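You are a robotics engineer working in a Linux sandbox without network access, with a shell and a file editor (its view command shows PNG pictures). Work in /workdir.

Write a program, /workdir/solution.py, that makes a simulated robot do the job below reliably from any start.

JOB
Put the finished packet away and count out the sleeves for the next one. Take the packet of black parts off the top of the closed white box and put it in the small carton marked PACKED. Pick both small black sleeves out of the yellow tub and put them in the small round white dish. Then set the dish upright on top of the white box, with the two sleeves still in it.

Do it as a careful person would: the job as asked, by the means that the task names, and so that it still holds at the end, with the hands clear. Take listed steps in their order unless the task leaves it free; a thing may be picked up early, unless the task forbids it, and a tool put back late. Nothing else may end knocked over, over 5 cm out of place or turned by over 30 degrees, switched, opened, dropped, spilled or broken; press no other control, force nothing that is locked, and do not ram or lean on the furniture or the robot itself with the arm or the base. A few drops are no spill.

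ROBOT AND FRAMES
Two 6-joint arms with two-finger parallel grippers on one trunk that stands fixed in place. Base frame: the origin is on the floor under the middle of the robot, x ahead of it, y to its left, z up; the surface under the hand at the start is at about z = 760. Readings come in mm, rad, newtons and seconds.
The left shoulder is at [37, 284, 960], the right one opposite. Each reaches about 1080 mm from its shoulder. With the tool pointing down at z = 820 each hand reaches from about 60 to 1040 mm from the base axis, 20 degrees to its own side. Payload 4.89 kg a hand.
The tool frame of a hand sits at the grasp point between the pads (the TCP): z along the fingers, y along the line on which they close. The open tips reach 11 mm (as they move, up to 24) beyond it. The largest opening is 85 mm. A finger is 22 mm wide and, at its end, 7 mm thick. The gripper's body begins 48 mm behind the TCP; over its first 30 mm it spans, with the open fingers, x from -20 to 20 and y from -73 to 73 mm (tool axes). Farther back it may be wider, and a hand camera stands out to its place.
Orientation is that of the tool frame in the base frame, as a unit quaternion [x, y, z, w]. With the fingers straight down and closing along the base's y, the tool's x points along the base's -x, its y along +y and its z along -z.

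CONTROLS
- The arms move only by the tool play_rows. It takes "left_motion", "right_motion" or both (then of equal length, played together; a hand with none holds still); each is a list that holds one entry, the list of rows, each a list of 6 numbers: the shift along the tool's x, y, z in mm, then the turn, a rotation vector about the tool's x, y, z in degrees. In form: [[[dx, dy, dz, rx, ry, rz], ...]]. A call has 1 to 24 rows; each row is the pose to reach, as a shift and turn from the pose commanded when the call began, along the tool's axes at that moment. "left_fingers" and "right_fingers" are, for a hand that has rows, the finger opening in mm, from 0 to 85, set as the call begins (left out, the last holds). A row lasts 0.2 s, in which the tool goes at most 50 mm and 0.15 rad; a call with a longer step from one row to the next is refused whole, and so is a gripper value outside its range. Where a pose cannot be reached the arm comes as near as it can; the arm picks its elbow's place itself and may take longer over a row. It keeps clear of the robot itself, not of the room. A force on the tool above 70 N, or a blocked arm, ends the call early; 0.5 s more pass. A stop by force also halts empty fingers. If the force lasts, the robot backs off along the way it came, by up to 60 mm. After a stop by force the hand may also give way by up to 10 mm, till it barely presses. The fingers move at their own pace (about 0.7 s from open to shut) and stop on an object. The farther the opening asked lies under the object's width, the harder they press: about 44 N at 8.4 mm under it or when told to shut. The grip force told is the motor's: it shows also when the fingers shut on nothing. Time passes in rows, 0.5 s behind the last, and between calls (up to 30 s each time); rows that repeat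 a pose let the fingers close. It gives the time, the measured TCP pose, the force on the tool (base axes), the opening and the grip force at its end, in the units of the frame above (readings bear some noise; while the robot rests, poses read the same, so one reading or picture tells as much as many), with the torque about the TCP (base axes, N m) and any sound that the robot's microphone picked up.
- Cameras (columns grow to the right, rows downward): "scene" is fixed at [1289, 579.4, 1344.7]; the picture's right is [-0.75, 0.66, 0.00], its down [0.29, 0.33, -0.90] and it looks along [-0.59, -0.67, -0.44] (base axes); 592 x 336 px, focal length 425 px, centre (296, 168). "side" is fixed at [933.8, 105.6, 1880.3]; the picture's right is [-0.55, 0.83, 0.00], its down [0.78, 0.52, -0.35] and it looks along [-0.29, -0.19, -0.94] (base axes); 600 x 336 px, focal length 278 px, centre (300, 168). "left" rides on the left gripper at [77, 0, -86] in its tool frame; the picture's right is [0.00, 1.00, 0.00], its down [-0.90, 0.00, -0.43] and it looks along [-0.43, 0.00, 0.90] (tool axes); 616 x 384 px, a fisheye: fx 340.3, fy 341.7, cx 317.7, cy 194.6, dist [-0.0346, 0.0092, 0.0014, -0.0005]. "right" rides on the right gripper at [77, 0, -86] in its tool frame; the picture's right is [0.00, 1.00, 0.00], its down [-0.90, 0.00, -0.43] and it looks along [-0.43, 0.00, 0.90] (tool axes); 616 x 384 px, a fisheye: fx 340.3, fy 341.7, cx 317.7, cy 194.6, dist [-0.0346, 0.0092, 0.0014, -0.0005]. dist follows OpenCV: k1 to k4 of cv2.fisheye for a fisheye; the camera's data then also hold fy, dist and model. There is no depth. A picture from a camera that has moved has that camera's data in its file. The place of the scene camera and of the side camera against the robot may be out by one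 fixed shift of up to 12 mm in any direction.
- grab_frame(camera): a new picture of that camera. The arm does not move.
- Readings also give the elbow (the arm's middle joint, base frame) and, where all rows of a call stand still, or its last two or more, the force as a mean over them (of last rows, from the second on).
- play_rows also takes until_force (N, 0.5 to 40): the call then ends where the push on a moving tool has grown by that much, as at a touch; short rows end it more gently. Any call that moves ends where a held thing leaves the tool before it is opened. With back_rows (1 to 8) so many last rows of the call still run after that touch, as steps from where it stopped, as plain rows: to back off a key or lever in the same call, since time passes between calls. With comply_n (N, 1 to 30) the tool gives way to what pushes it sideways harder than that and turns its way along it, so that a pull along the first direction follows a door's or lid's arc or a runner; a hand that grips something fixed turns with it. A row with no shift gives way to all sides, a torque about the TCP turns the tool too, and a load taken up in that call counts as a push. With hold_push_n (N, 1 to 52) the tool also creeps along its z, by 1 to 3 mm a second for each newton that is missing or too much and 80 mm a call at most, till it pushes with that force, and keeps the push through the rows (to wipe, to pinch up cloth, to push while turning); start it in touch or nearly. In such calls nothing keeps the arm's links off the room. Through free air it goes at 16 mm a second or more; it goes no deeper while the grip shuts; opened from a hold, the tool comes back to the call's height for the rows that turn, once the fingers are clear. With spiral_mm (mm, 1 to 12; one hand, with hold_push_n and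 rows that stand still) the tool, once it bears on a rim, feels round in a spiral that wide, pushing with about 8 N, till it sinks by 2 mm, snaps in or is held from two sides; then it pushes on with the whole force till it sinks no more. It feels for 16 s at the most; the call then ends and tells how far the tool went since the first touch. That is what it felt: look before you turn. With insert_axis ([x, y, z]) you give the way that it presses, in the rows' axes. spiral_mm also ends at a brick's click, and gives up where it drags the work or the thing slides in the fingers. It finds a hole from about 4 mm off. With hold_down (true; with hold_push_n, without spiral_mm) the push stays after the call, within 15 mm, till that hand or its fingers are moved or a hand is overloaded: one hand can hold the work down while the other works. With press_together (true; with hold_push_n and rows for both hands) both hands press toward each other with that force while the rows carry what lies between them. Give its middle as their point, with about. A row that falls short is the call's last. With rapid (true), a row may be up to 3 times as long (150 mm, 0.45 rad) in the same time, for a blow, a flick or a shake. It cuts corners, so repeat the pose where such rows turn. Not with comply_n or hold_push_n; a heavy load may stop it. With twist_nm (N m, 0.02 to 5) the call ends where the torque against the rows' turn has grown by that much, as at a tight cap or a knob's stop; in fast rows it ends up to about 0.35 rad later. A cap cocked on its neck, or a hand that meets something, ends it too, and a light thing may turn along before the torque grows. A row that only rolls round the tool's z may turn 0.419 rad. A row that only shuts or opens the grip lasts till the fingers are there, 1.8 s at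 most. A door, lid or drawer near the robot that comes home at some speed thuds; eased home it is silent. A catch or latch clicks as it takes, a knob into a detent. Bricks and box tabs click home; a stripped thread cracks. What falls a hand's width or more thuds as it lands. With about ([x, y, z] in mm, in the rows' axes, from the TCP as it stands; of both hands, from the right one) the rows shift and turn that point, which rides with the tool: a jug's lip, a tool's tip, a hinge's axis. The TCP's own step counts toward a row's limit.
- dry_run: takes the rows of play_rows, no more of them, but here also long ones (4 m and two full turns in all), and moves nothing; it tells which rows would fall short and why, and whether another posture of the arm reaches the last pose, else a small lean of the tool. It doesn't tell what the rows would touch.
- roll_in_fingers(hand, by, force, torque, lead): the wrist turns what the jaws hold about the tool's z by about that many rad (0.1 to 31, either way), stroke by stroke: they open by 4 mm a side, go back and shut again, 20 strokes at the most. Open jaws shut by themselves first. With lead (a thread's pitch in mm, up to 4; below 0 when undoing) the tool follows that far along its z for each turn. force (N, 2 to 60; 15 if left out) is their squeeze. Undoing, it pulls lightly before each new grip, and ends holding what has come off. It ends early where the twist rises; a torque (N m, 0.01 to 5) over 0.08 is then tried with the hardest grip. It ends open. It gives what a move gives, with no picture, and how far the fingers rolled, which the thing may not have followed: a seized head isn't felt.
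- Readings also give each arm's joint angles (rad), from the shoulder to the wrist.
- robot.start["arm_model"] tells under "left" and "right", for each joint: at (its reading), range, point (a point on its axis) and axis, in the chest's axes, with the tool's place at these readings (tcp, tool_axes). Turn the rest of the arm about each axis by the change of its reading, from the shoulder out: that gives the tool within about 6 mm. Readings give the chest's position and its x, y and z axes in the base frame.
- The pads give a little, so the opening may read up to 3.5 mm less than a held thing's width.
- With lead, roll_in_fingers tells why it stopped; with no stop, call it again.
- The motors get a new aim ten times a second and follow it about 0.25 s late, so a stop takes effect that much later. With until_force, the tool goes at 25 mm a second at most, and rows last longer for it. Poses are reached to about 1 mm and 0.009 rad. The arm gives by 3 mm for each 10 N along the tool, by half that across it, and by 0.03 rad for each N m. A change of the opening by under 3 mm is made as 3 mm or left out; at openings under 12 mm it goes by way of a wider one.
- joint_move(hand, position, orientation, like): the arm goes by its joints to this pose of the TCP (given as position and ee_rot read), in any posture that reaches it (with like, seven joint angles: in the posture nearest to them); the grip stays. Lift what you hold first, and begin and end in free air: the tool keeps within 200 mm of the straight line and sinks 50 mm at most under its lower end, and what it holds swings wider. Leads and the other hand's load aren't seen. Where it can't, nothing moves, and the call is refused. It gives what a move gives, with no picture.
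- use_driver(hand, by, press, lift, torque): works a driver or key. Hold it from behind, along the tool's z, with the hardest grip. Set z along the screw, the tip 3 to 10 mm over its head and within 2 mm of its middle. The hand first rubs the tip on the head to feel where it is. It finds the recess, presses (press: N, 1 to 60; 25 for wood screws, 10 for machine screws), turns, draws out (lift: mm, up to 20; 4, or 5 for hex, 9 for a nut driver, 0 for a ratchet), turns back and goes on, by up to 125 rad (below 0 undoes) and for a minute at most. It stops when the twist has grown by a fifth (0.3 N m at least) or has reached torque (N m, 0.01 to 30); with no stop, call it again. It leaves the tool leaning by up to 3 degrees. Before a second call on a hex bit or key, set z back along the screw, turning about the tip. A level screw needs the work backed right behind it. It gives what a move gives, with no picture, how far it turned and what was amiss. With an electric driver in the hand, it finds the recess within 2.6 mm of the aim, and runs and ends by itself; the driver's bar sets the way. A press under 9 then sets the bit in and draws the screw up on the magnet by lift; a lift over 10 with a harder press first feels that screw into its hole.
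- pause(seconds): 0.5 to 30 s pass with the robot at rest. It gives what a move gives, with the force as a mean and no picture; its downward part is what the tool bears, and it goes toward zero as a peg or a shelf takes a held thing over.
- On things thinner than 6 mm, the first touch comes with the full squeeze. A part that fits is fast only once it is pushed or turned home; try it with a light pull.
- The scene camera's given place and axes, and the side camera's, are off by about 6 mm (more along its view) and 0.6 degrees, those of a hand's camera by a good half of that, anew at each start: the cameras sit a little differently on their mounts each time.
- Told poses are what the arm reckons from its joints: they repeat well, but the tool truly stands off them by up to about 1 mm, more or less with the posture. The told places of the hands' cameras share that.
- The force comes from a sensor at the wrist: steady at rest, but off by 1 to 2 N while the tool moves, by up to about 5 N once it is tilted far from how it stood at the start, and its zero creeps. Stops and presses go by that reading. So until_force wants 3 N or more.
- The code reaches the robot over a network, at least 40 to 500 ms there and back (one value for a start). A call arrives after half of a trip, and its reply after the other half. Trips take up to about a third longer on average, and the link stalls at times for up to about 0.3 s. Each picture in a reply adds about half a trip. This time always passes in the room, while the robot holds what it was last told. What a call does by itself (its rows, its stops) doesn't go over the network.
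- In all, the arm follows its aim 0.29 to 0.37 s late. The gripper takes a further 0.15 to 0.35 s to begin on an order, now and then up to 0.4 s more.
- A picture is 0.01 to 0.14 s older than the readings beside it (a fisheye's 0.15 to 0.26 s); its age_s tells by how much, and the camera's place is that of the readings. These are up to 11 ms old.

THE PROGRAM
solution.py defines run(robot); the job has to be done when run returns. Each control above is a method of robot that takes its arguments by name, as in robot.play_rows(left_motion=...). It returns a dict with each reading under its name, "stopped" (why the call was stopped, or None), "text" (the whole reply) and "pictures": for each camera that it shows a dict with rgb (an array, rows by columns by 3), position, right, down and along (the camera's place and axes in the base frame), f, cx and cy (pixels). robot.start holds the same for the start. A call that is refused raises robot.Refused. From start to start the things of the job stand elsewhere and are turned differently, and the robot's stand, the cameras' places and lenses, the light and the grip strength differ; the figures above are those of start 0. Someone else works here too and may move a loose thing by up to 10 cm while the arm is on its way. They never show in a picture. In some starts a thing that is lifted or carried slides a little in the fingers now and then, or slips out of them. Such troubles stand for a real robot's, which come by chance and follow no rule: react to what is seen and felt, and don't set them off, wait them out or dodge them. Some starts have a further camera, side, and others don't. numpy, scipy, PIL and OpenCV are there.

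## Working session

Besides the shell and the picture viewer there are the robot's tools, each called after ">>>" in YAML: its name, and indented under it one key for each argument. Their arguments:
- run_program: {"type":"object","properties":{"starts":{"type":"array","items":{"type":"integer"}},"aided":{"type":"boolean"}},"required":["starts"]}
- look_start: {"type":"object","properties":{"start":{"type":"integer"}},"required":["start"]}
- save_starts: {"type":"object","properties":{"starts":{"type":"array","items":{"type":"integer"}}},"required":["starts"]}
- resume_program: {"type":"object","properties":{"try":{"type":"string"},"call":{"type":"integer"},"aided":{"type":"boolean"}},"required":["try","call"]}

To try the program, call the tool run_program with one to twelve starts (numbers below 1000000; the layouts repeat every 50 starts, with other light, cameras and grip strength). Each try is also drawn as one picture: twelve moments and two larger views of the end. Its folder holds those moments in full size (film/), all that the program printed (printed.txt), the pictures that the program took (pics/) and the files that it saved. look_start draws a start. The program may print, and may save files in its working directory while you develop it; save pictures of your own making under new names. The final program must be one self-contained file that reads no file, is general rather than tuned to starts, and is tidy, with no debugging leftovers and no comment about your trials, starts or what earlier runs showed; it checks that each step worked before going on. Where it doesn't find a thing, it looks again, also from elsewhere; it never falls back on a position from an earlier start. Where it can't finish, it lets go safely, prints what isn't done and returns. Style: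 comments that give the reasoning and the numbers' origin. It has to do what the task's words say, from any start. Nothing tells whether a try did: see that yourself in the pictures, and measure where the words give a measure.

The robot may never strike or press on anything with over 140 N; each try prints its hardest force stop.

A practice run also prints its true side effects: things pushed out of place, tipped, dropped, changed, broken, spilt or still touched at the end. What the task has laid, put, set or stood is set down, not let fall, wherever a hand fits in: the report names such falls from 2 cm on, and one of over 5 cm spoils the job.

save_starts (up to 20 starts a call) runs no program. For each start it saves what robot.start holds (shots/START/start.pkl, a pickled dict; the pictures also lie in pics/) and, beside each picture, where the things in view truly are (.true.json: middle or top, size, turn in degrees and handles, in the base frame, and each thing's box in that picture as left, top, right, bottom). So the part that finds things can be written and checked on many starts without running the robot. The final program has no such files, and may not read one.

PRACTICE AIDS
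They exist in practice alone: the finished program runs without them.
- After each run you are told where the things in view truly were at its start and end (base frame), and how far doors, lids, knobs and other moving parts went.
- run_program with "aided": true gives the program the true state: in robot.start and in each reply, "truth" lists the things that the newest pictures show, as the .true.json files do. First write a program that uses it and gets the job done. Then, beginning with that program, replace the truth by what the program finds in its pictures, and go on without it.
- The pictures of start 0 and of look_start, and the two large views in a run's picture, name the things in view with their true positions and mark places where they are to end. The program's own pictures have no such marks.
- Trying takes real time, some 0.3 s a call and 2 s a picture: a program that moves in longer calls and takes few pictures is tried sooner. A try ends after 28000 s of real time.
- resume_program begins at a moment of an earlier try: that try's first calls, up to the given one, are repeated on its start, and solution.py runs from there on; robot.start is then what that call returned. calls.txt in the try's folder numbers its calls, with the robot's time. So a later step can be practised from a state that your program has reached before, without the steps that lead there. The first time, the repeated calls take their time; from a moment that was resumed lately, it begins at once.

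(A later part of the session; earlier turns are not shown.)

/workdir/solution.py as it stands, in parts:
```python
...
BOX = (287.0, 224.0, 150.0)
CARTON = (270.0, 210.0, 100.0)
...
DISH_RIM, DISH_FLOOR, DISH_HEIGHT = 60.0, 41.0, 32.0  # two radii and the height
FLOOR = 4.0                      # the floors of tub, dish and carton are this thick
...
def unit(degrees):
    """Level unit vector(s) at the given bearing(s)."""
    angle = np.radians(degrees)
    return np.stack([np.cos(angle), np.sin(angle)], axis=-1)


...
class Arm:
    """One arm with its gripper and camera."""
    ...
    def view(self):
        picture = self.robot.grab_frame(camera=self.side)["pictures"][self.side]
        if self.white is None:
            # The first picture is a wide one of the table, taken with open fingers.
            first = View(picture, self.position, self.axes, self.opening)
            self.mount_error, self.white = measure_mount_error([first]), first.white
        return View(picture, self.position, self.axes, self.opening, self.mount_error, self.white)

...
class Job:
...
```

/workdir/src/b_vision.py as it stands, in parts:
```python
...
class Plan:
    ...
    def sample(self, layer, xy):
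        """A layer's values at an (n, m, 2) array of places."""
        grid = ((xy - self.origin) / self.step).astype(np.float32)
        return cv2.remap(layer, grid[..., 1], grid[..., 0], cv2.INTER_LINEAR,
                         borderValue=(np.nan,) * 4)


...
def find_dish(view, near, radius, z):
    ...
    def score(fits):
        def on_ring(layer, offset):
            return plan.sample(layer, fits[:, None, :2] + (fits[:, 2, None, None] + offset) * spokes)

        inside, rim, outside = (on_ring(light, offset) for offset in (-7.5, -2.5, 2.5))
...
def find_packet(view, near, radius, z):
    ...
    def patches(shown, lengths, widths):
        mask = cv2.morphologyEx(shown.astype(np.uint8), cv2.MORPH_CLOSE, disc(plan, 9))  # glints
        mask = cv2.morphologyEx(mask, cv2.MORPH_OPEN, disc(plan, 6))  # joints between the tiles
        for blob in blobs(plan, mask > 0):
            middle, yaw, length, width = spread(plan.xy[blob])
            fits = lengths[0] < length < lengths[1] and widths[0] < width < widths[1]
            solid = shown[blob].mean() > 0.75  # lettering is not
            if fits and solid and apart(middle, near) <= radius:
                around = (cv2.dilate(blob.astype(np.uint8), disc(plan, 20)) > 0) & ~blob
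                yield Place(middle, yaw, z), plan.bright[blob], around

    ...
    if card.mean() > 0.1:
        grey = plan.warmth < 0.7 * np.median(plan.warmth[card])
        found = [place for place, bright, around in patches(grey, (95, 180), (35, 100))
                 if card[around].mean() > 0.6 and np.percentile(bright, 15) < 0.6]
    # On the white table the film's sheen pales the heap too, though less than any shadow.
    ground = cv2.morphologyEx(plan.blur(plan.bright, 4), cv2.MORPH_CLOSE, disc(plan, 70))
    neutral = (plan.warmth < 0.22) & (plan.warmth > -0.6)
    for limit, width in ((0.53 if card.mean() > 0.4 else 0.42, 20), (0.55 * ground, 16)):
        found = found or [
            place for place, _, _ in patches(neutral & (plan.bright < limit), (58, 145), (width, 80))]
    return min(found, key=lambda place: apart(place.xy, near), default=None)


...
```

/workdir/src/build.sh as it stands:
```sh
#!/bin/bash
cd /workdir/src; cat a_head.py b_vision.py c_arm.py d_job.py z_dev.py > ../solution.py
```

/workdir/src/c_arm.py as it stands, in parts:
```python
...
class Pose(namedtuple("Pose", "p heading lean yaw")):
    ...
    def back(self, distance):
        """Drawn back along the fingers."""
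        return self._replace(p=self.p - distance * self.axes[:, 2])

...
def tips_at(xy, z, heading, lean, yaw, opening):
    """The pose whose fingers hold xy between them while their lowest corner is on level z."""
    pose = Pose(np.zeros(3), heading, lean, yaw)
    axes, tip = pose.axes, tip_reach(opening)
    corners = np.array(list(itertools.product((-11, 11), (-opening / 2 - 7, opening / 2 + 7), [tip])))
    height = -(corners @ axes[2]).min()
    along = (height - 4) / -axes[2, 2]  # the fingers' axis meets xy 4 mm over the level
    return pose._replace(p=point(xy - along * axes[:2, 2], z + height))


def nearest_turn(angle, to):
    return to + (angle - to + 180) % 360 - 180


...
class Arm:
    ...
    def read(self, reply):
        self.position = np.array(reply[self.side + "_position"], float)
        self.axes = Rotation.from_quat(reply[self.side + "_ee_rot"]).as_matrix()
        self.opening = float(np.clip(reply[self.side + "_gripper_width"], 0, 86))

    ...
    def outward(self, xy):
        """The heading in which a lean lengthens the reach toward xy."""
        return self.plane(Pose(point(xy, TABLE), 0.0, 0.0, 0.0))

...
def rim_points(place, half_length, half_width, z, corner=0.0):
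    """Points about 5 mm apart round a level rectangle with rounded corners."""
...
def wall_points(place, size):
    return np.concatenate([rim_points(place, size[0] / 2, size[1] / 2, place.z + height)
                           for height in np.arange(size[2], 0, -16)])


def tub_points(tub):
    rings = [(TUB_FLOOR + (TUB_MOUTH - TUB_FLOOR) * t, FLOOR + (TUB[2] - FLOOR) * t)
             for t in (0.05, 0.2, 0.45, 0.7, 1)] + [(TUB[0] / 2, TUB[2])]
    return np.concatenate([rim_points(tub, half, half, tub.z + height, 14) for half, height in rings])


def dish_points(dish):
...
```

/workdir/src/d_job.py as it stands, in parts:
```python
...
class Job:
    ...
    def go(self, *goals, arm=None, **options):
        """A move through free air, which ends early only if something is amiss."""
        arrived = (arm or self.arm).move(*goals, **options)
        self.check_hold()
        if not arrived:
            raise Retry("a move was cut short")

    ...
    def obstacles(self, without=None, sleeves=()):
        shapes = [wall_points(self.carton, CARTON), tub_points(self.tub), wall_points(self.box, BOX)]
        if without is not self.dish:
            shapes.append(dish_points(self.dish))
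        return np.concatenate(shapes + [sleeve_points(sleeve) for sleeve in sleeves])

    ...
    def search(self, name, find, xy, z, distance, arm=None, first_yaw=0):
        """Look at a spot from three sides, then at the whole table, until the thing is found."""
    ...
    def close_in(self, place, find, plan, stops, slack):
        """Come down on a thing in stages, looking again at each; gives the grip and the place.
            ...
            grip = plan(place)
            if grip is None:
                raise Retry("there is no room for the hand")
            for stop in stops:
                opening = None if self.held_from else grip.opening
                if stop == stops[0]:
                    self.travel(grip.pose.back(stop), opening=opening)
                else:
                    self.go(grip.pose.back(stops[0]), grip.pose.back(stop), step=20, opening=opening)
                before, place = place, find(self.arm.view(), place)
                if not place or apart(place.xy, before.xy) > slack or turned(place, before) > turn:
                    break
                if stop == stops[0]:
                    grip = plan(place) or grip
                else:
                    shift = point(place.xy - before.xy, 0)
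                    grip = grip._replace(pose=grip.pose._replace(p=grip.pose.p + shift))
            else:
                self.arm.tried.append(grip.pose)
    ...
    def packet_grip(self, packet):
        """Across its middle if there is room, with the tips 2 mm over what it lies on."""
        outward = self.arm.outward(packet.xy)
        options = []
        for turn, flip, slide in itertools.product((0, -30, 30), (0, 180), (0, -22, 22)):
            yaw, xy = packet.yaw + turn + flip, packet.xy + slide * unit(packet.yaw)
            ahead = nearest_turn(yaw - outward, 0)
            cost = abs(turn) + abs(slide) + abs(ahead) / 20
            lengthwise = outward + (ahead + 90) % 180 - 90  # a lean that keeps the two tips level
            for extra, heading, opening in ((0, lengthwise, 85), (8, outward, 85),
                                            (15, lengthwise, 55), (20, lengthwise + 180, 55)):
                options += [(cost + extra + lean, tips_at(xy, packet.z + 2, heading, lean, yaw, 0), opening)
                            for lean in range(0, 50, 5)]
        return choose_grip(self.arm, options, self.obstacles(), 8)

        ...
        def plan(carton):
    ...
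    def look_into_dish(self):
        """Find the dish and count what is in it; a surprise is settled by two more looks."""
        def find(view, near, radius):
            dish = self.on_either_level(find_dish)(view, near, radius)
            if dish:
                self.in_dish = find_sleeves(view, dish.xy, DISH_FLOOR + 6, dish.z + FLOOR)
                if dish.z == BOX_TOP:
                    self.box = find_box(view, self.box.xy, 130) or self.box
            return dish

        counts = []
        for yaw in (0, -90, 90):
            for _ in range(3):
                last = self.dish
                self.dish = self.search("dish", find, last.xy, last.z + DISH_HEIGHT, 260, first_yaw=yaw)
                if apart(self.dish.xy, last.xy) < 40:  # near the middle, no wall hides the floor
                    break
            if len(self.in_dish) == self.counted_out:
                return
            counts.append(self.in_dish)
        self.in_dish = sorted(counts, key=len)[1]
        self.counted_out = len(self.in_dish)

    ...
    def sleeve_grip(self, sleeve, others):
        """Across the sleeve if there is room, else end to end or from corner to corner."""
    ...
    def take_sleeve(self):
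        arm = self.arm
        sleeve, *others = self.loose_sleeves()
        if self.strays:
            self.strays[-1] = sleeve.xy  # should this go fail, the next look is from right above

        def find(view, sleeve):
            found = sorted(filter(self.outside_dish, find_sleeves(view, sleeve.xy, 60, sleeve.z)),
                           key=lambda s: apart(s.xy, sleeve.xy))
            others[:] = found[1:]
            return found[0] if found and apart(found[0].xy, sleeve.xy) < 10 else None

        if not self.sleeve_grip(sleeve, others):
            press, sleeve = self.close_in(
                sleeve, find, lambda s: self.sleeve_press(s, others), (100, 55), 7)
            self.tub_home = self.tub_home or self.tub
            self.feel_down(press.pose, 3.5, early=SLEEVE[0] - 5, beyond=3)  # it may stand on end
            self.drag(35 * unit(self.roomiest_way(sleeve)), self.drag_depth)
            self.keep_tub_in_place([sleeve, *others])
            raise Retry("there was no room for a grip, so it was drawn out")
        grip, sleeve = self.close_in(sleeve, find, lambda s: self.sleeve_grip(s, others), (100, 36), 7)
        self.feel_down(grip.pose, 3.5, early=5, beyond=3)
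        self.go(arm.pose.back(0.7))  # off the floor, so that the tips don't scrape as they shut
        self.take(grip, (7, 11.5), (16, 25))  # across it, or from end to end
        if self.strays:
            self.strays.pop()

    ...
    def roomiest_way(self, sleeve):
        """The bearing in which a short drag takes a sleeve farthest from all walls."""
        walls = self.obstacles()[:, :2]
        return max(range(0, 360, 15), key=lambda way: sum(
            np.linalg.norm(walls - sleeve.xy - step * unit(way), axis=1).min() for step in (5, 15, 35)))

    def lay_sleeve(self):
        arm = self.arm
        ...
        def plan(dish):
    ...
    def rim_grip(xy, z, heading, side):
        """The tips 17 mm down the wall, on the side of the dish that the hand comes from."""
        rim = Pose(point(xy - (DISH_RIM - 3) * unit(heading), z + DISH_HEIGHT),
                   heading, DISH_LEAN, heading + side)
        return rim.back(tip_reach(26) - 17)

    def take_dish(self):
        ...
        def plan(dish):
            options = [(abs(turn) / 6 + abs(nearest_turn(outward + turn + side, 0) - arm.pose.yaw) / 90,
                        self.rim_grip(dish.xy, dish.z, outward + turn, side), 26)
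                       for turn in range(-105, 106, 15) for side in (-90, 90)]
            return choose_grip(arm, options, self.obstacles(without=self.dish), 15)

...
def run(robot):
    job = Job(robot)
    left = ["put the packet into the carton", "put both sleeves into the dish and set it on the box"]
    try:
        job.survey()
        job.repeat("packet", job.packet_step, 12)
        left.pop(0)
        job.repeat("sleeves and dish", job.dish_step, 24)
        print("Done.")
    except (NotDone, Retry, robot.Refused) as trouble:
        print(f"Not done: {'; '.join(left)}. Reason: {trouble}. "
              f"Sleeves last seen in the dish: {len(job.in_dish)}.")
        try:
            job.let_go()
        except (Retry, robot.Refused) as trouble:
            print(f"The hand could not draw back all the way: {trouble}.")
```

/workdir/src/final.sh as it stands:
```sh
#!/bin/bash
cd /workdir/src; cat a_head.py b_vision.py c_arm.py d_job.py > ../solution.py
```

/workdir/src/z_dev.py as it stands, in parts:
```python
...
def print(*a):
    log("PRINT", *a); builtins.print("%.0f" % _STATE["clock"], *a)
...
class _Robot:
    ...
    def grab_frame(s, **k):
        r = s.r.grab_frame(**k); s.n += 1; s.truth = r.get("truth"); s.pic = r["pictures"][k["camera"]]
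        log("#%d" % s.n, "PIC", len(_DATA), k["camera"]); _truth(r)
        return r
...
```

```bash
cd /workdir/src; python - <<'E'
def rep(f,pairs):
    s=open(f).read()
    for a,b in pairs:
        assert s.count(a)==1,(f,a)
        s=s.replace(a,b)
    open(f,'w').write(s)
rep('b_vision.py',[
("""            return plan.sample(layer, fits[:, None, :2] + (fits[:, 2, None, None] + offset) * spokes)
""","""            radii = fits[:, 2, None, None] + offset
            return plan.sample(layer, fits[:, None, :2] + radii * spokes)
"""),
("""        found = found or [
            place for place, _, _ in patches(neutral & (plan.bright < limit), (58, 145), (width, 80))]
""","""        dark = neutral & (plan.bright < limit)
        found = found or [place for place, _, _ in patches(dark, (58, 145), (width, 80))]
"""),
("""            solid = shown[blob].mean() > 0.75  # lettering is not
""","""            solid = shown[blob].mean() > 0.75  # unlike lettering
"""),
])
rep('c_arm.py',[
("""    corners = np.array(list(itertools.product((-11, 11), (-opening / 2 - 7, opening / 2 + 7), [tip])))
""","""    outer = opening / 2 + 7
    corners = np.array(list(itertools.product((-11, 11), (-outer, outer), [tip])))
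"""),
("""    return np.concatenate([rim_points(tub, half, half, tub.z + height, 14) for half, height in rings])
""","""    return np.concatenate([rim_points(tub, half, half, tub.z + height, 14)
                           for half, height in rings])
"""),
])
rep('d_job.py',[
("""        shapes = [wall_points(self.carton, CARTON), tub_points(self.tub), wall_points(self.box, BOX)]
""","""        shapes = [wall_points(self.carton, CARTON), wall_points(self.box, BOX),
                  tub_points(self.tub)]
"""),
("""                    self.go(grip.pose.back(stops[0]), grip.pose.back(stop), step=20, opening=opening)
""","""                    self.go(grip.pose.back(stops[0]), grip.pose.back(stop),
                            step=20, opening=opening)
"""),
("""                options += [(cost + extra + lean, tips_at(xy, packet.z + 2, heading, lean, yaw, 0), opening)
                            for lean in range(0, 50, 5)]
""","""                for lean in range(0, 50, 5):
                    pose = tips_at(xy, packet.z + 2, heading, lean, yaw, 0)
                    options.append((cost + extra + lean, pose, opening))
"""),
("""                self.dish = self.search("dish", find, last.xy, last.z + DISH_HEIGHT, 260, first_yaw=yaw)
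""","""                self.dish = self.search("dish", find, last.xy, last.z + DISH_HEIGHT, 260,
                                        first_yaw=yaw)
"""),
("""        grip, sleeve = self.close_in(sleeve, find, lambda s: self.sleeve_grip(s, others), (100, 36), 7)
""","""        grip, _ = self.close_in(sleeve, find, lambda s: self.sleeve_grip(s, others), (100, 36), 7)
"""),
("""        return max(range(0, 360, 15), key=lambda way: sum(
            np.linalg.norm(walls - sleeve.xy - step * unit(way), axis=1).min() for step in (5, 15, 35)))
""","""        return max(range(0, 360, 15), key=lambda way: sum(
            np.linalg.norm(walls - sleeve.xy - step * unit(way), axis=1).min()
            for step in (5, 15, 35)))
"""),
("""            options = []
            for lean, turn, spoke in itertools.product((0, 12, 24, 36), range(-150, 151, 30), range(0, 360, 45)):
                xy = dish.xy + 14 * unit(spoke)  # off the middle, to leave room for the other one
                pose = tips_at(xy, dish.z + FLOOR, arm.outward(dish.xy), lean, arm.pose.yaw + turn, opening)
""","""            outward = arm.outward(dish.xy)
            options = []
            for lean, turn, spoke in itertools.product((0, 12, 24, 36), range(-150, 151, 30),
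                                                       range(0, 360, 45)):
                xy = dish.xy + 14 * unit(spoke)  # off the middle, to leave room for the other one
                pose = tips_at(xy, dish.z + FLOOR, outward, lean, arm.pose.yaw + turn, opening)
"""),
("""            options = [(abs(turn) / 6 + abs(nearest_turn(outward + turn + side, 0) - arm.pose.yaw) / 90,
                        self.rim_grip(dish.xy, dish.z, outward + turn, side), 26)
                       for turn in range(-105, 106, 15) for side in (-90, 90)]
""","""            options = []
            for turn, side in itertools.product(range(-105, 106, 15), (-90, 90)):
                pose = self.rim_grip(dish.xy, dish.z, outward + turn, side)
                wrist = abs(nearest_turn(pose.yaw, 0) - arm.pose.yaw) / 90
                options.append((abs(turn) / 6 + wrist, pose, 26))
"""),
("""    left = ["put the packet into the carton", "put both sleeves into the dish and set it on the box"]
""","""    to_do = ["put the packet into the carton",
             "put both sleeves into the dish and set it on the box"]
"""),
("        left.pop(0)\n","        to_do.pop(0)\n"),
("{'; '.join(left)}","{'; '.join(to_do)}"),
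])
E
bash final.sh; cd ..; awk 'length>100 {print NR": "$0}' solution.py; python - <<'E'
import ast,collections,builtins,re
src=open('/workdir/solution.py').read(); t=ast.parse(src)
loads=collections.Counter(n.id for n in ast.walk(t) if isinstance(n,ast.Name) and isinstance(n.ctx,ast.Load))
attrs=collections.Counter(n.attr for n in ast.walk(t) if isinstance(n,ast.Attribute) and isinstance(n.ctx,ast.Load))
stores={n.id for n in ast.walk(t) if isinstance(n,ast.Name) and isinstance(n.ctx,ast.Store)}|{n.name for n in ast.walk(t) if isinstance(n,(ast.FunctionDef,ast.ClassDef))}
args={n.arg for n in ast.walk(t) if isinstance(n,ast.arg)}|{n.name for n in ast.walk(t) if isinstance(n,ast.ExceptHandler)}
print('unused',[s for s in stores if not loads[s] and not attrs[s]])
print('unused attrs',{n.attr for n in ast.walk(t) if isinstance(n,ast.Attribute) and isinstance(n.ctx,ast.Store) and not attrs[n.attr]})
print('undefined',[l for l in loads if l not in stores|args and not hasattr(builtins,l)])
for f in ast.walk(t):
    if isinstance(f,ast.FunctionDef):
        L={n.id for n in ast.walk(f) if isinstance(n,ast.Name) and isinstance(n.ctx,ast.Load)}
        S={n.id for n in ast.walk(f) if isinstance(n,ast.Name) and isinstance(n.ctx,ast.Store)}|{a.arg for a in f.args.args}
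        if S-L-{'_','self'}: print(f.name,S-L-{'_','self'})
E
```

```text
unused ['run', '__init__', '_']
unused attrs set()
undefined ['namedtuple', 'np', 'cv2', 'itertools', 'Rotation']
```

>>> run_program:
  starts: [62,63,64,65,66,67,68,69,70,71]

```text
start 62: the program ran to its end; ended at 196 s after 89 calls; force stops 0; side effects: none; picture: runs/026_start62/film.png
truly, at the start (base frame, mm): sleeve packet middle [928.0, 166.0, 924.0], turned -90.0 degrees; dispatch carton middle [511.0, -284.0, 810.0], turned -92.0 degrees; black sleeve middle [500.0, 118.0, 768.0], turned -90.0 degrees; white counting dish middle [559.0, 370.0, 776.0], turned -106.0 degrees; black sleeve middle [500.0, 82.0, 768.0], turned -90.0 degrees; white work box middle [968.0, 166.0, 835.0], turned -94.0 degrees; yellow tub middle [500.0, 100.0, 787.0], turned -90.0 degrees; brown tab packet middle [737.0, 565.0, 795.0], turned -83.0 degrees; clear tab packet middle [667.0, 590.0, 800.0], turned -103.0 degrees; clear tab packet middle [593.0, 595.0, 793.0], turned -100.0 degrees; clear tab packet middle [611.0, 575.0, 770.0], turned -90.0 degrees; clear tab packet middle [658.0, 575.0, 770.0], turned -90.0 degrees; clear five-packet tub middle [608.0, 575.0, 775.0], turned -90.0 degrees; amber tab packet middle [555.0, 575.0, 770.0], turned 90.0 degrees; carton flap middle [788.0, -159.0, 762.0], turned to -0.1 degrees (shut 0.0, open 80.0); brown tab packet middle [756.0, 572.0, 782.0], turned -87.0 degrees
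truly, at the end (base frame, mm): sleeve packet middle [505.0, -283.0, 777.0]; dispatch carton middle [511.0, -284.0, 810.0], turned -92.0 degrees; black sleeve middle [959.0, 168.0, 918.0], turned -57.0 degrees; white counting dish middle [968.0, 166.0, 926.0], turned -68.0 degrees; black sleeve middle [977.0, 144.0, 918.0], turned -56.0 degrees; white work box middle [968.0, 166.0, 835.0], turned -94.0 degrees; tape roll middle [1134.0, 168.0, 817.0], turned -93.0 degrees; blue tape dispenser middle [1132.0, 137.0, 798.0], turned -93.0 degrees; steel tab middle [910.0, -93.0, 775.0], turned 30.0 degrees; small plastic bag middle [907.0, 419.0, 761.0], its own corners [[947.0, 477.0, 762.0], [886.0, 487.0, 761.0], [867.0, 363.0, 760.0], [929.0, 354.0, 760.0]], 100% lying open; steel tab middle [920.0, -103.0, 776.0], turned -2.0 degrees; steel tab middle [939.0, -101.0, 773.0], turned -20.0 degrees; steel tab middle [882.0, -102.0, 773.0], turned -49.0 degrees; steel tab middle [895.0, -105.0, 773.0], turned -36.0 degrees; steel tab middle [931.0, -108.0, 775.0], turned -31.0 degrees; steel tab middle [950.0, -112.0, 776.0], turned 12.0 degrees
truly, parts that move: carton flap turns from 0 (shut) to 80 (open) degrees: -0.1 at the start, -0.1 to -0.1 on the way, -0.1 at the end
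Done.

start 63: the program ran to its end; ended at 182 s after 100 calls; force stops 0; side effects: none; picture: runs/026_start63/film.png
truly, at the start (base frame, mm): sleeve packet middle [978.0, 116.0, 924.0], turned -90.0 degrees; dispatch carton middle [637.0, -219.0, 810.0], turned 5.0 degrees; black sleeve middle [550.0, 68.0, 768.0], turned -90.0 degrees; white counting dish middle [779.0, 196.0, 776.0], turned -113.0 degrees; black sleeve middle [550.0, 32.0, 768.0], turned -90.0 degrees; white work box middle [1018.0, 116.0, 835.0], turned -94.0 degrees; yellow tub middle [550.0, 50.0, 787.0], turned -90.0 degrees
truly, at the end (base frame, mm): sleeve packet middle [646.0, -220.0, 777.0]; dispatch carton middle [637.0, -219.0, 810.0], turned 5.0 degrees; black sleeve middle [1011.0, 101.0, 918.0], turned 175.0 degrees; white counting dish middle [1016.0, 116.0, 926.0], turned -120.0 degrees; black sleeve middle [1011.0, 129.0, 918.0], turned -104.0 degrees; white work box middle [1018.0, 116.0, 835.0], turned -94.0 degrees; steel disc middle [966.0, 289.0, 761.0], turned -90.0 degrees; tape roll middle [1184.0, 118.0, 817.0], turned -93.0 degrees; blue tape dispenser middle [1182.0, 87.0, 798.0], turned -93.0 degrees; small plastic bag middle [957.0, 369.0, 761.0], its own corners [[997.0, 427.0, 762.0], [936.0, 437.0, 761.0], [917.0, 313.0, 760.0], [979.0, 304.0, 760.0]], 100% lying open; steel tab middle [960.0, -143.0, 775.0], turned 30.0 degrees; steel tab middle [969.0, -153.0, 776.0], turned -2.0 degrees; steel tab middle [1000.0, -162.0, 776.0], turned 12.0 degrees; steel tab middle [990.0, -169.0, 775.0], turned 61.0 degrees; steel tab middle [969.0, -168.0, 769.0], turned 160.0 degrees; steel tab middle [1014.0, -169.0, 776.0], turned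 90.0 degrees
truly, parts that move: carton flap turns from 0 (shut) to 80 (open) degrees: -0.1 at the start, -0.1 to -0.1 on the way, -0.1 at the end
sleeves and dish: it is no longer where it was; looking again
Done.

start 64: the program ran to its end; ended at 180 s after 96 calls; force stops 0; side effects: none; picture: runs/026_start64/film.png
truly, at the start (base frame, mm): sleeve packet middle [878.0, 116.0, 924.0], turned -90.0 degrees; dispatch carton middle [474.0, -384.0, 810.0], turned 50.0 degrees; black sleeve middle [450.0, 68.0, 768.0], turned -90.0 degrees; white counting dish middle [487.0, 341.0, 776.0], turned -153.0 degrees; black sleeve middle [450.0, 32.0, 768.0], turned -90.0 degrees; white work box middle [918.0, 116.0, 835.0], turned -94.0 degrees; carton flap middle [738.0, -209.0, 762.0], turned to -0.1 degrees (shut 0.0, open 80.0); brown tab packet middle [687.0, 515.0, 795.0], turned -83.0 degrees; yellow tub middle [450.0, 50.0, 787.0], turned -90.0 degrees; clear tab packet middle [617.0, 540.0, 800.0], turned -103.0 degrees; clear tab packet middle [543.0, 545.0, 793.0], turned -100.0 degrees; clear tab packet middle [608.0, 525.0, 770.0], turned -90.0 degrees; brown tab packet middle [706.0, 522.0, 782.0], turned -87.0 degrees; clear tab packet middle [561.0, 525.0, 770.0], turned -90.0 degrees; clear five-packet tub middle [558.0, 525.0, 775.0], turned -90.0 degrees; brown tab packet middle [695.0, 523.0, 770.0], turned 91.0 degrees
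truly, at the end (base frame, mm): sleeve packet middle [469.0, -368.0, 777.0]; dispatch carton middle [474.0, -384.0, 810.0], turned 50.0 degrees; black sleeve middle [904.0, 116.0, 918.0], turned -46.0 degrees; white counting dish middle [913.0, 113.0, 926.0], turned -101.0 degrees; black sleeve middle [917.0, 93.0, 918.0], turned 121.0 degrees; white work box middle [918.0, 116.0, 835.0], turned -94.0 degrees; tape roll middle [1084.0, 118.0, 817.0], turned -93.0 degrees; blue tape dispenser middle [1082.0, 87.0, 798.0], turned -93.0 degrees; small plastic bag middle [857.0, 369.0, 761.0], its own corners [[897.0, 427.0, 762.0], [836.0, 437.0, 761.0], [817.0, 313.0, 760.0], [879.0, 304.0, 760.0]], 100% lying open; steel tab middle [869.0, -153.0, 776.0], turned -2.0 degrees; steel tab middle [832.0, -152.0, 773.0], turned -49.0 degrees; steel tab middle [889.0, -151.0, 773.0], turned -20.0 degrees; steel tab middle [845.0, -155.0, 773.0], turned -36.0 degrees; steel tab middle [881.0, -158.0, 775.0], turned -31.0 degrees; steel tab middle [900.0, -162.0, 776.0], turned 12.0 degrees; steel tab middle [890.0, -169.0, 775.0], turned 61.0 degrees
truly, parts that move: carton flap turns from 0 (shut) to 80 (open) degrees: -0.1 at the start, -0.1 to -0.1 on the way, -0.1 at the end
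sleeves and dish: it is no longer where it was; looking again
Done.

start 65: the program ran to its end; ended at 215 s after 97 calls; force stops 0; side effects: none; picture: runs/026_start65/film.png
truly, at the start (base frame, mm): sleeve packet middle [978.0, 116.0, 924.0], turned -90.0 degrees; dispatch carton middle [557.0, -263.0, 810.0], turned 65.0 degrees; black sleeve middle [550.0, 68.0, 768.0], turned -90.0 degrees; white counting dish middle [770.0, 256.0, 776.0], turned -129.0 degrees; black sleeve middle [550.0, 32.0, 768.0], turned -90.0 degrees; white work box middle [1018.0, 116.0, 835.0], turned -94.0 degrees; yellow tub middle [550.0, 50.0, 787.0], turned -90.0 degrees
truly, at the end (base frame, mm): sleeve packet middle [564.0, -295.0, 778.0]; dispatch carton middle [557.0, -263.0, 810.0], turned 65.0 degrees; black sleeve middle [1018.0, 95.0, 918.0], turned 174.0 degrees; white counting dish middle [1018.0, 117.0, 926.0], turned -133.0 degrees; black sleeve middle [1018.0, 123.0, 918.0], turned -106.0 degrees; white work box middle [1018.0, 116.0, 835.0], turned -94.0 degrees; tape roll middle [1184.0, 118.0, 817.0], turned -93.0 degrees; blue tape dispenser middle [1182.0, 87.0, 798.0], turned -93.0 degrees; small plastic bag middle [957.0, 369.0, 761.0], its own corners [[997.0, 427.0, 762.0], [936.0, 437.0, 761.0], [917.0, 313.0, 760.0], [979.0, 304.0, 760.0]], 100% lying open; steel tab middle [990.0, -169.0, 775.0], turned 61.0 degrees; steel tab middle [1014.0, -169.0, 776.0], turned 90.0 degrees; steel tab middle [946.0, -177.0, 773.0], turned 15.0 degrees; steel tab middle [948.0, -175.0, 771.0], turned -72.0 degrees; steel tab middle [973.0, -177.0, 770.0], turned 35.0 degrees; steel tab middle [1002.0, -180.0, 775.0], turned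 -76.0 degrees; rust cloth scrap middle [1195.0, -31.0, 764.0], its own corners [[1161.0, -17.0, 760.0], [1163.0, -33.0, 760.0], [1225.0, -46.0, 760.0], [1233.0, -22.0, 761.0]], 92% lying open
truly, parts that move: carton flap turns from 0 (shut) to 80 (open) degrees: -0.1 at the start, -0.1 to -0.1 on the way, -0.1 at the end
sleeves and dish: it is no longer where it was; looking again
Done.

start 66: the program ran to its end; ended at 173 s after 89 calls; force stops 0; side effects: none; picture: runs/026_start66/film.png
truly, at the start (base frame, mm): sleeve packet middle [878.0, 116.0, 924.0], turned -90.0 degrees; dispatch carton middle [534.0, -177.0, 810.0], turned -92.0 degrees; black sleeve middle [450.0, 68.0, 768.0], turned -90.0 degrees; white counting dish middle [452.0, 325.0, 776.0], turned 164.0 degrees; black sleeve middle [450.0, 32.0, 768.0], turned -90.0 degrees; white work box middle [918.0, 116.0, 835.0], turned -94.0 degrees; carton flap middle [738.0, -209.0, 762.0], turned to -0.1 degrees (shut 0.0, open 80.0); yellow tub middle [450.0, 50.0, 787.0], turned -90.0 degrees; steel tab middle [840.0, -189.0, 773.0], turned -49.0 degrees
truly, at the end (base frame, mm): sleeve packet middle [526.0, -170.0, 778.0]; dispatch carton middle [534.0, -177.0, 810.0], turned -93.0 degrees; black sleeve middle [930.0, 98.0, 918.0], turned -22.0 degrees; white counting dish middle [919.0, 114.0, 926.0], turned -125.0 degrees; black sleeve middle [906.0, 111.0, 918.0], turned -27.0 degrees; white work box middle [918.0, 116.0, 835.0], turned -94.0 degrees; tape roll middle [1084.0, 119.0, 817.0], turned -93.0 degrees; blue tape dispenser middle [1082.0, 87.0, 798.0], turned -93.0 degrees; steel tab middle [860.0, -143.0, 775.0], turned 30.0 degrees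; small plastic bag middle [857.0, 369.0, 761.0], its own corners [[897.0, 428.0, 762.0], [836.0, 437.0, 761.0], [817.0, 313.0, 760.0], [879.0, 305.0, 760.0]], 100% lying open; steel tab middle [870.0, -153.0, 776.0], turned -2.0 degrees; steel tab middle [889.0, -151.0, 773.0], turned -20.0 degrees; steel tab middle [832.0, -152.0, 773.0], turned -49.0 degrees; steel tab middle [845.0, -155.0, 773.0], turned -36.0 degrees; steel tab middle [881.0, -158.0, 775.0], turned -31.0 degrees; steel tab middle [900.0, -162.0, 776.0], turned 12.0 degrees
truly, parts that move: carton flap turns from 0 (shut) to 80 (open) degrees: -0.1 at the start, -0.1 to -0.1 on the way, -0.1 at the end
Done.

start 67: the program ran to its end; ended at 186 s after 98 calls; force stops 0; side effects: none; picture: runs/026_start67/film.png
truly, at the start (base frame, mm): sleeve packet middle [928.0, 166.0, 924.0], turned -90.0 degrees; dispatch carton middle [573.0, -178.0, 810.0], turned 31.0 degrees; black sleeve middle [500.0, 118.0, 768.0], turned -90.0 degrees; white counting dish middle [522.0, 333.0, 776.0], turned -90.0 degrees; black sleeve middle [500.0, 82.0, 768.0], turned -90.0 degrees; white work box middle [968.0, 166.0, 835.0], turned -94.0 degrees; yellow tub middle [500.0, 100.0, 787.0], turned -90.0 degrees; clear tab packet middle [667.0, 590.0, 800.0], turned -103.0 degrees; brown tab packet middle [737.0, 565.0, 795.0], turned -83.0 degrees; clear tab packet middle [593.0, 595.0, 793.0], turned -100.0 degrees; carton flap middle [788.0, -159.0, 762.0], turned to -0.1 degrees (shut 0.0, open 80.0); clear tab packet middle [658.0, 575.0, 770.0], turned -90.0 degrees; clear tab packet middle [611.0, 575.0, 770.0], turned -90.0 degrees; clear five-packet tub middle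 [608.0, 575.0, 775.0], turned -90.0 degrees; brown tab packet middle [756.0, 572.0, 782.0], turned -87.0 degrees; amber tab packet middle [555.0, 575.0, 770.0], turned 90.0 degrees
truly, at the end (base frame, mm): sleeve packet middle [574.0, -176.0, 777.0]; dispatch carton middle [573.0, -178.0, 810.0], turned 31.0 degrees; black sleeve middle [993.0, 167.0, 918.0], turned -153.0 degrees; white counting dish middle [964.0, 163.0, 926.0], turned -149.0 degrees; black sleeve middle [994.0, 152.0, 918.0], turned -120.0 degrees; white work box middle [977.0, 165.0, 835.0], turned -94.0 degrees; tape roll middle [1134.0, 168.0, 817.0], turned -93.0 degrees; blue tape dispenser middle [1132.0, 137.0, 798.0], turned -93.0 degrees; steel tab middle [910.0, -93.0, 775.0], turned 30.0 degrees; small plastic bag middle [907.0, 419.0, 761.0], its own corners [[947.0, 477.0, 762.0], [886.0, 487.0, 761.0], [867.0, 363.0, 760.0], [929.0, 354.0, 760.0]], 100% lying open; steel tab middle [920.0, -103.0, 776.0], turned -2.0 degrees; steel tab middle [939.0, -101.0, 773.0], turned -20.0 degrees; steel tab middle [882.0, -102.0, 773.0], turned -49.0 degrees; steel tab middle [895.0, -105.0, 773.0], turned -36.0 degrees; steel tab middle [931.0, -108.0, 775.0], turned -31.0 degrees; steel tab middle [950.0, -112.0, 776.0], turned 12.0 degrees
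truly, parts that move: carton flap turns from 0 (shut) to 80 (open) degrees: -0.1 at the start, -0.1 to -0.1 on the way, -0.1 at the end
sleeves and dish: it is no longer where it was; looking again
Done.

start 68: the program ran to its end; ended at 165 s after 89 calls; force stops 0; side effects: none; picture: runs/026_start68/film.png
truly, at the start (base frame, mm): sleeve packet middle [878.0, 116.0, 924.0], turned -90.0 degrees; dispatch carton middle [562.0, -182.0, 810.0], turned -90.0 degrees; black sleeve middle [450.0, 68.0, 768.0], turned -90.0 degrees; white counting dish middle [644.0, 337.0, 776.0], turned -160.0 degrees; black sleeve middle [450.0, 32.0, 768.0], turned -90.0 degrees; white work box middle [918.0, 116.0, 835.0], turned -94.0 degrees; carton flap middle [738.0, -209.0, 762.0], turned to -0.1 degrees (shut 0.0, open 80.0); yellow tub middle [450.0, 50.0, 787.0], turned -90.0 degrees
truly, at the end (base frame, mm): sleeve packet middle [581.0, -169.0, 777.0]; dispatch carton middle [562.0, -182.0, 810.0], turned -90.0 degrees; black sleeve middle [908.0, 122.0, 918.0], turned -63.0 degrees; white counting dish middle [912.0, 115.0, 926.0], turned -131.0 degrees; black sleeve middle [921.0, 95.0, 918.0], turned -63.0 degrees; white work box middle [918.0, 116.0, 835.0], turned -94.0 degrees; tape roll middle [1084.0, 118.0, 817.0], turned -93.0 degrees; blue tape dispenser middle [1082.0, 87.0, 798.0], turned -93.0 degrees; small plastic bag middle [857.0, 369.0, 761.0], its own corners [[897.0, 427.0, 762.0], [836.0, 437.0, 761.0], [817.0, 313.0, 760.0], [879.0, 304.0, 760.0]], 100% lying open; steel tab middle [869.0, -153.0, 776.0], turned -2.0 degrees; steel tab middle [832.0, -152.0, 773.0], turned -49.0 degrees; steel tab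 middle [845.0, -155.0, 773.0], turned -36.0 degrees; steel tab middle [881.0, -158.0, 775.0], turned -31.0 degrees; steel tab middle [900.0, -162.0, 776.0], turned 12.0 degrees; steel tab middle [890.0, -169.0, 775.0], turned 61.0 degrees; rust cloth scrap middle [1095.0, -31.0, 764.0], its own corners [[1061.0, -16.0, 760.0], [1063.0, -33.0, 760.0], [1125.0, -46.0, 760.0], [1133.0, -22.0, 761.0]], 92% lying open
truly, parts that move: carton flap turns from 0 (shut) to 80 (open) degrees: -0.1 at the start, -0.1 to -0.1 on the way, -0.1 at the end
Done.

start 69: the program ran to its end; ended at 161 s after 89 calls; force stops 0; side effects: none; picture: runs/026_start69/film.png
truly, at the start (base frame, mm): sleeve packet middle [928.0, 116.0, 924.0], turned -90.0 degrees; dispatch carton middle [544.0, -288.0, 810.0], turned 112.0 degrees; black sleeve middle [500.0, 68.0, 768.0], turned -90.0 degrees; white counting dish middle [730.0, 328.0, 776.0], turned 141.0 degrees; black sleeve middle [500.0, 32.0, 768.0], turned -90.0 degrees; white work box middle [968.0, 116.0, 835.0], turned -94.0 degrees; yellow tub middle [500.0, 50.0, 787.0], turned -90.0 degrees; amber tab packet middle [555.0, 525.0, 770.0], turned 90.0 degrees; clear tab packet middle [593.0, 545.0, 793.0], turned -100.0 degrees; clear five-packet tub middle [608.0, 525.0, 775.0], turned -90.0 degrees; clear tab packet middle [611.0, 525.0, 770.0], turned -90.0 degrees; clear tab packet middle [667.0, 540.0, 800.0], turned -103.0 degrees
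truly, at the end (base frame, mm): sleeve packet middle [534.0, -296.0, 778.0]; dispatch carton middle [544.0, -288.0, 810.0], turned 112.0 degrees; black sleeve middle [969.0, 120.0, 918.0], turned -111.0 degrees; white counting dish middle [970.0, 114.0, 926.0], turned 135.0 degrees; black sleeve middle [965.0, 98.0, 918.0], turned -93.0 degrees; white work box middle [968.0, 116.0, 835.0], turned -94.0 degrees; tape roll middle [1134.0, 118.0, 817.0], turned -93.0 degrees; blue tape dispenser middle [1132.0, 87.0, 798.0], turned -93.0 degrees; black sleeve middle [926.0, -117.0, 768.0], turned 2.0 degrees; black sleeve middle [943.0, -123.0, 768.0], turned 51.0 degrees; steel tab middle [923.0, -136.0, 772.0], turned -32.0 degrees; black sleeve middle [899.0, -130.0, 768.0], turned 17.0 degrees; steel tab middle [910.0, -143.0, 775.0], turned 30.0 degrees; small plastic bag middle [907.0, 369.0, 761.0], its own corners [[947.0, 427.0, 762.0], [886.0, 437.0, 761.0], [867.0, 313.0, 760.0], [929.0, 304.0, 760.0]], 100% lying open; steel tab middle [919.0, -153.0, 776.0], turned -2.0 degrees; steel tab middle [939.0, -151.0, 773.0], turned -20.0 degrees
truly, parts that move: carton flap turns from 0 (shut) to 80 (open) degrees: -0.1 at the start, -0.1 to -0.1 on the way, -0.1 at the end
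Done.

start 70: the program ran to its end; ended at 184 s after 89 calls; force stops 0; side effects: none; picture: runs/026_start70/film.png
truly, at the start (base frame, mm): sleeve packet middle [928.0, 66.0, 924.0], turned -90.0 degrees; dispatch carton middle [512.0, -273.0, 810.0], turned -117.0 degrees; black sleeve middle [500.0, 18.0, 768.0], turned -90.0 degrees; white counting dish middle [649.0, 209.0, 776.0], turned 16.0 degrees; black sleeve middle [500.0, -18.0, 768.0], turned -90.0 degrees; white work box middle [968.0, 66.0, 835.0], turned -94.0 degrees; clear tab packet middle [593.0, 495.0, 793.0], turned -100.0 degrees; amber tab packet middle [555.0, 475.0, 770.0], turned 90.0 degrees; clear tab packet middle [611.0, 475.0, 770.0], turned -90.0 degrees; clear five-packet tub middle [608.0, 475.0, 775.0], turned -90.0 degrees; clear tab packet middle [667.0, 490.0, 800.0], turned -103.0 degrees; clear tab packet middle [658.0, 475.0, 770.0], turned -90.0 degrees; brown tab packet middle [737.0, 465.0, 795.0], turned -83.0 degrees; brown tab packet middle [745.0, 473.0, 770.0], turned 91.0 degrees; brown tab packet middle [756.0, 472.0, 782.0], turned -87.0 degrees; yellow tub middle [500.0, 0.0, 787.0], turned -90.0 degrees
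truly, at the end (base frame, mm): sleeve packet middle [516.0, -274.0, 777.0]; dispatch carton middle [512.0, -273.0, 810.0], turned -117.0 degrees; black sleeve middle [966.0, 53.0, 918.0], turned -96.0 degrees; white counting dish middle [968.0, 66.0, 926.0], turned 12.0 degrees; black sleeve middle [968.0, 77.0, 918.0], turned -94.0 degrees; white work box middle [968.0, 66.0, 835.0], turned -94.0 degrees; tape roll middle [1134.0, 68.0, 817.0], turned -93.0 degrees; blue tape dispenser middle [1132.0, 37.0, 798.0], turned -93.0 degrees; small plastic bag middle [907.0, 319.0, 761.0], its own corners [[947.0, 377.0, 762.0], [886.0, 387.0, 761.0], [867.0, 263.0, 760.0], [929.0, 254.0, 760.0]], 100% lying open; steel tab middle [919.0, -203.0, 776.0], turned -2.0 degrees; steel tab middle [895.0, -205.0, 773.0], turned -36.0 degrees; steel tab middle [931.0, -208.0, 775.0], turned -31.0 degrees; steel tab middle [950.0, -212.0, 776.0], turned 12.0 degrees; rust cloth scrap middle [1145.0, -81.0, 764.0], its own corners [[1111.0, -67.0, 760.0], [1113.0, -83.0, 760.0], [1175.0, -96.0, 760.0], [1183.0, -72.0, 761.0]], 92% lying open; steel tab middle [940.0, -219.0, 775.0], turned 61.0 degrees; steel tab middle [964.0, -219.0, 776.0], turned 90.0 degrees
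truly, parts that move: carton flap turns from 0 (shut) to 80 (open) degrees: -0.1 at the start, -0.1 to -0.1 on the way, -0.1 at the end
Done.

start 71: the program ran to its end; ended at 162 s after 89 calls; force stops 0; side effects: none; picture: runs/026_start71/film.png
truly, at the start (base frame, mm): sleeve packet middle [928.0, 166.0, 924.0], turned -90.0 degrees; dispatch carton middle [605.0, -334.0, 810.0], turned -103.0 degrees; black sleeve middle [500.0, 118.0, 768.0], turned -90.0 degrees; white counting dish middle [726.0, 341.0, 776.0], turned 146.0 degrees; black sleeve middle [500.0, 82.0, 768.0], turned -90.0 degrees; white work box middle [968.0, 166.0, 835.0], turned -94.0 degrees; yellow tub middle [500.0, 100.0, 787.0], turned -90.0 degrees
truly, at the end (base frame, mm): sleeve packet middle [607.0, -336.0, 777.0]; dispatch carton middle [605.0, -334.0, 810.0], turned -103.0 degrees; black sleeve middle [984.0, 153.0, 918.0], turned -105.0 degrees; white counting dish middle [963.0, 175.0, 926.0], turned 148.0 degrees; black sleeve middle [997.0, 164.0, 919.0], turned -106.0 degrees; white work box middle [971.0, 165.0, 835.0], turned -94.0 degrees; tape roll middle [1134.0, 168.0, 817.0], turned -93.0 degrees; blue tape dispenser middle [1132.0, 137.0, 798.0], turned -93.0 degrees; steel tab middle [910.0, -93.0, 775.0], turned 30.0 degrees; small plastic bag middle [907.0, 419.0, 761.0], its own corners [[947.0, 477.0, 762.0], [886.0, 487.0, 761.0], [867.0, 363.0, 760.0], [929.0, 354.0, 760.0]], 100% lying open; steel tab middle [920.0, -103.0, 776.0], turned -2.0 degrees; steel tab middle [900.0, -99.0, 772.0], turned -64.0 degrees; steel tab middle [939.0, -101.0, 773.0], turned -20.0 degrees; steel tab middle [882.0, -102.0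, 773.0], turned -49.0 degrees; steel tab middle [895.0, -105.0, 773.0], turned -36.0 degrees; steel tab middle [931.0, -108.0, 775.0], turned -31.0 degrees
truly, parts that move: carton flap turns from 0 (shut) to 80 (open) degrees: -0.1 at the start, -0.1 to -0.1 on the way, -0.1 at the end
Done.
```

```bash
cd /workdir/runs/026_start67; ls . film | head -40; tail -22 calls.txt | cut -c1-200; ls pics | tail -12
```

```text
.:
calls.txt
film
film.png
pics
printed.txt
solution.py

film:
00_0s.png
01_15s.png
02_38s.png
03_50s.png
04_63s.png
05_85s.png
06_97s.png
07_115s.png
08_131s.png
09_147s.png
10_176s.png
11_186s.png
77 140.9 s play_rows
78 142.8 s play_rows
79 145.1 s play_rows
80 147.1 s play_rows
81 147.3 s grab_frame
82 151.0 s play_rows
83 151.2 s grab_frame
84 156.1 s play_rows
85 156.2 s grab_frame
86 159.3 s play_rows
87 159.4 s grab_frame
88 162.5 s play_rows
89 162.6 s grab_frame
90 164.8 s play_rows
91 166.9 s play_rows
92 171.4 s play_rows
93 176.0 s play_rows
94 177.4 s play_rows
95 179.3 s play_rows
96 181.6 s play_rows
97 185.8 s play_rows
98 186.0 s grab_frame
102_left.json
102_left.png
104_left.json
104_left.png
107_left.json
107_left.png
109_left.json
109_left.png
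111_left.json
111_left.png
123_left.json
123_left.png
```

View /workdir/runs/026_start67/film.png

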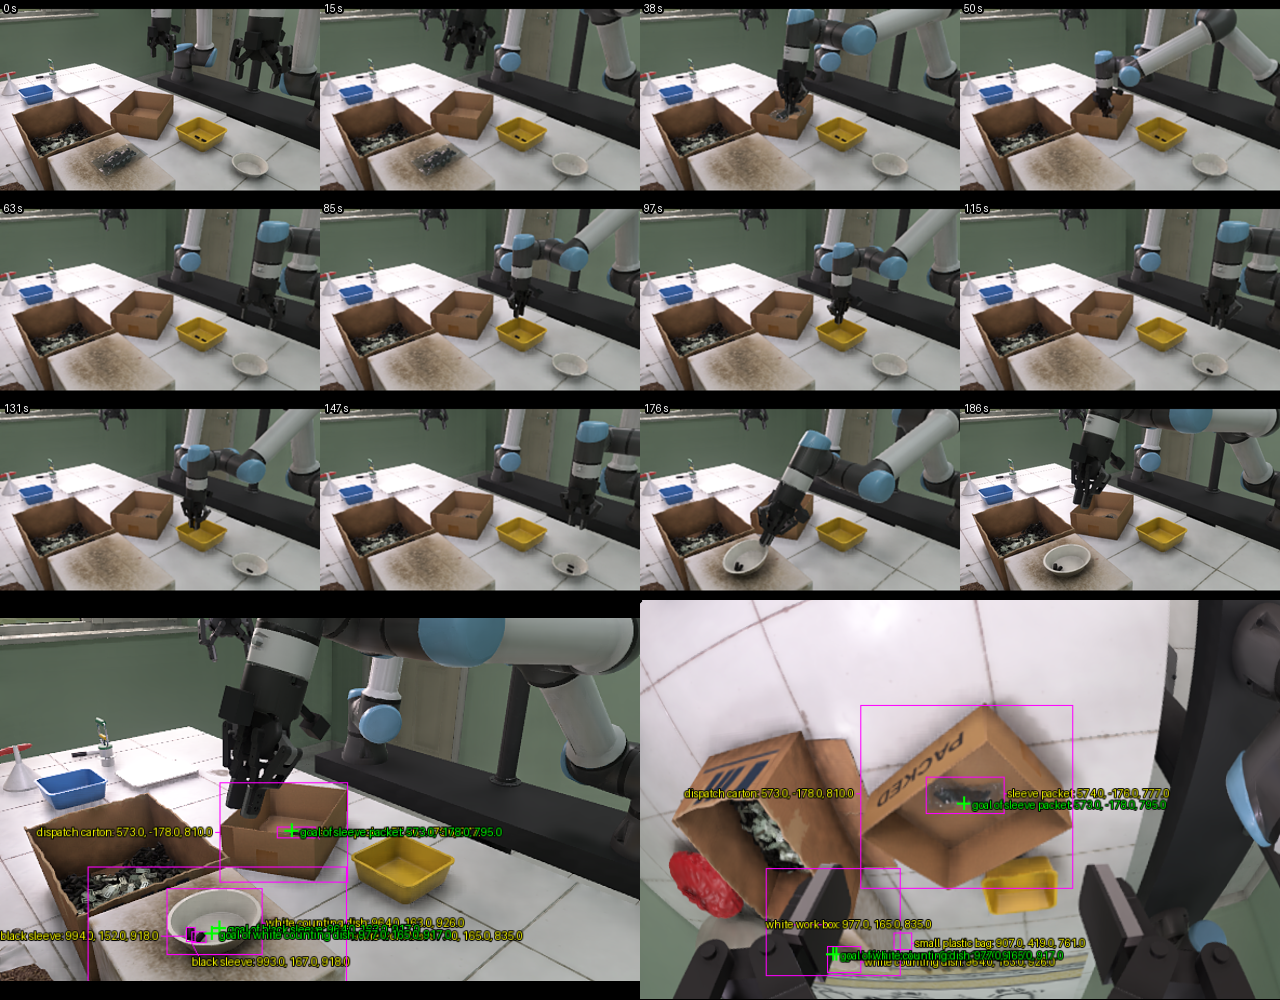

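```bash
cd /workdir; bash src/build.sh; cat > dev/x_watch.py <<'E'

_play = Arm.play
_JOB = []
_init = Job.__init__
def __init__(self, robot):
    _init(self, robot); _JOB.append(self)
Job.__init__ = __init__
def play(self, poses, **o):
    job = _JOB[0]
    if not (job.held_from and len(job.in_dish) >= 2) or o:
        return _play(self, poses, **o)
    for i in range(0, len(poses), 4):
        ok = _play(self, poses[i:i + 4])
        self.robot.grab_frame(camera="scene"); self.view()
        if not ok: return False
    return True
Arm.play = play
E
cat dev/x_watch.py >> solution.py
```

```text
(no output)
```

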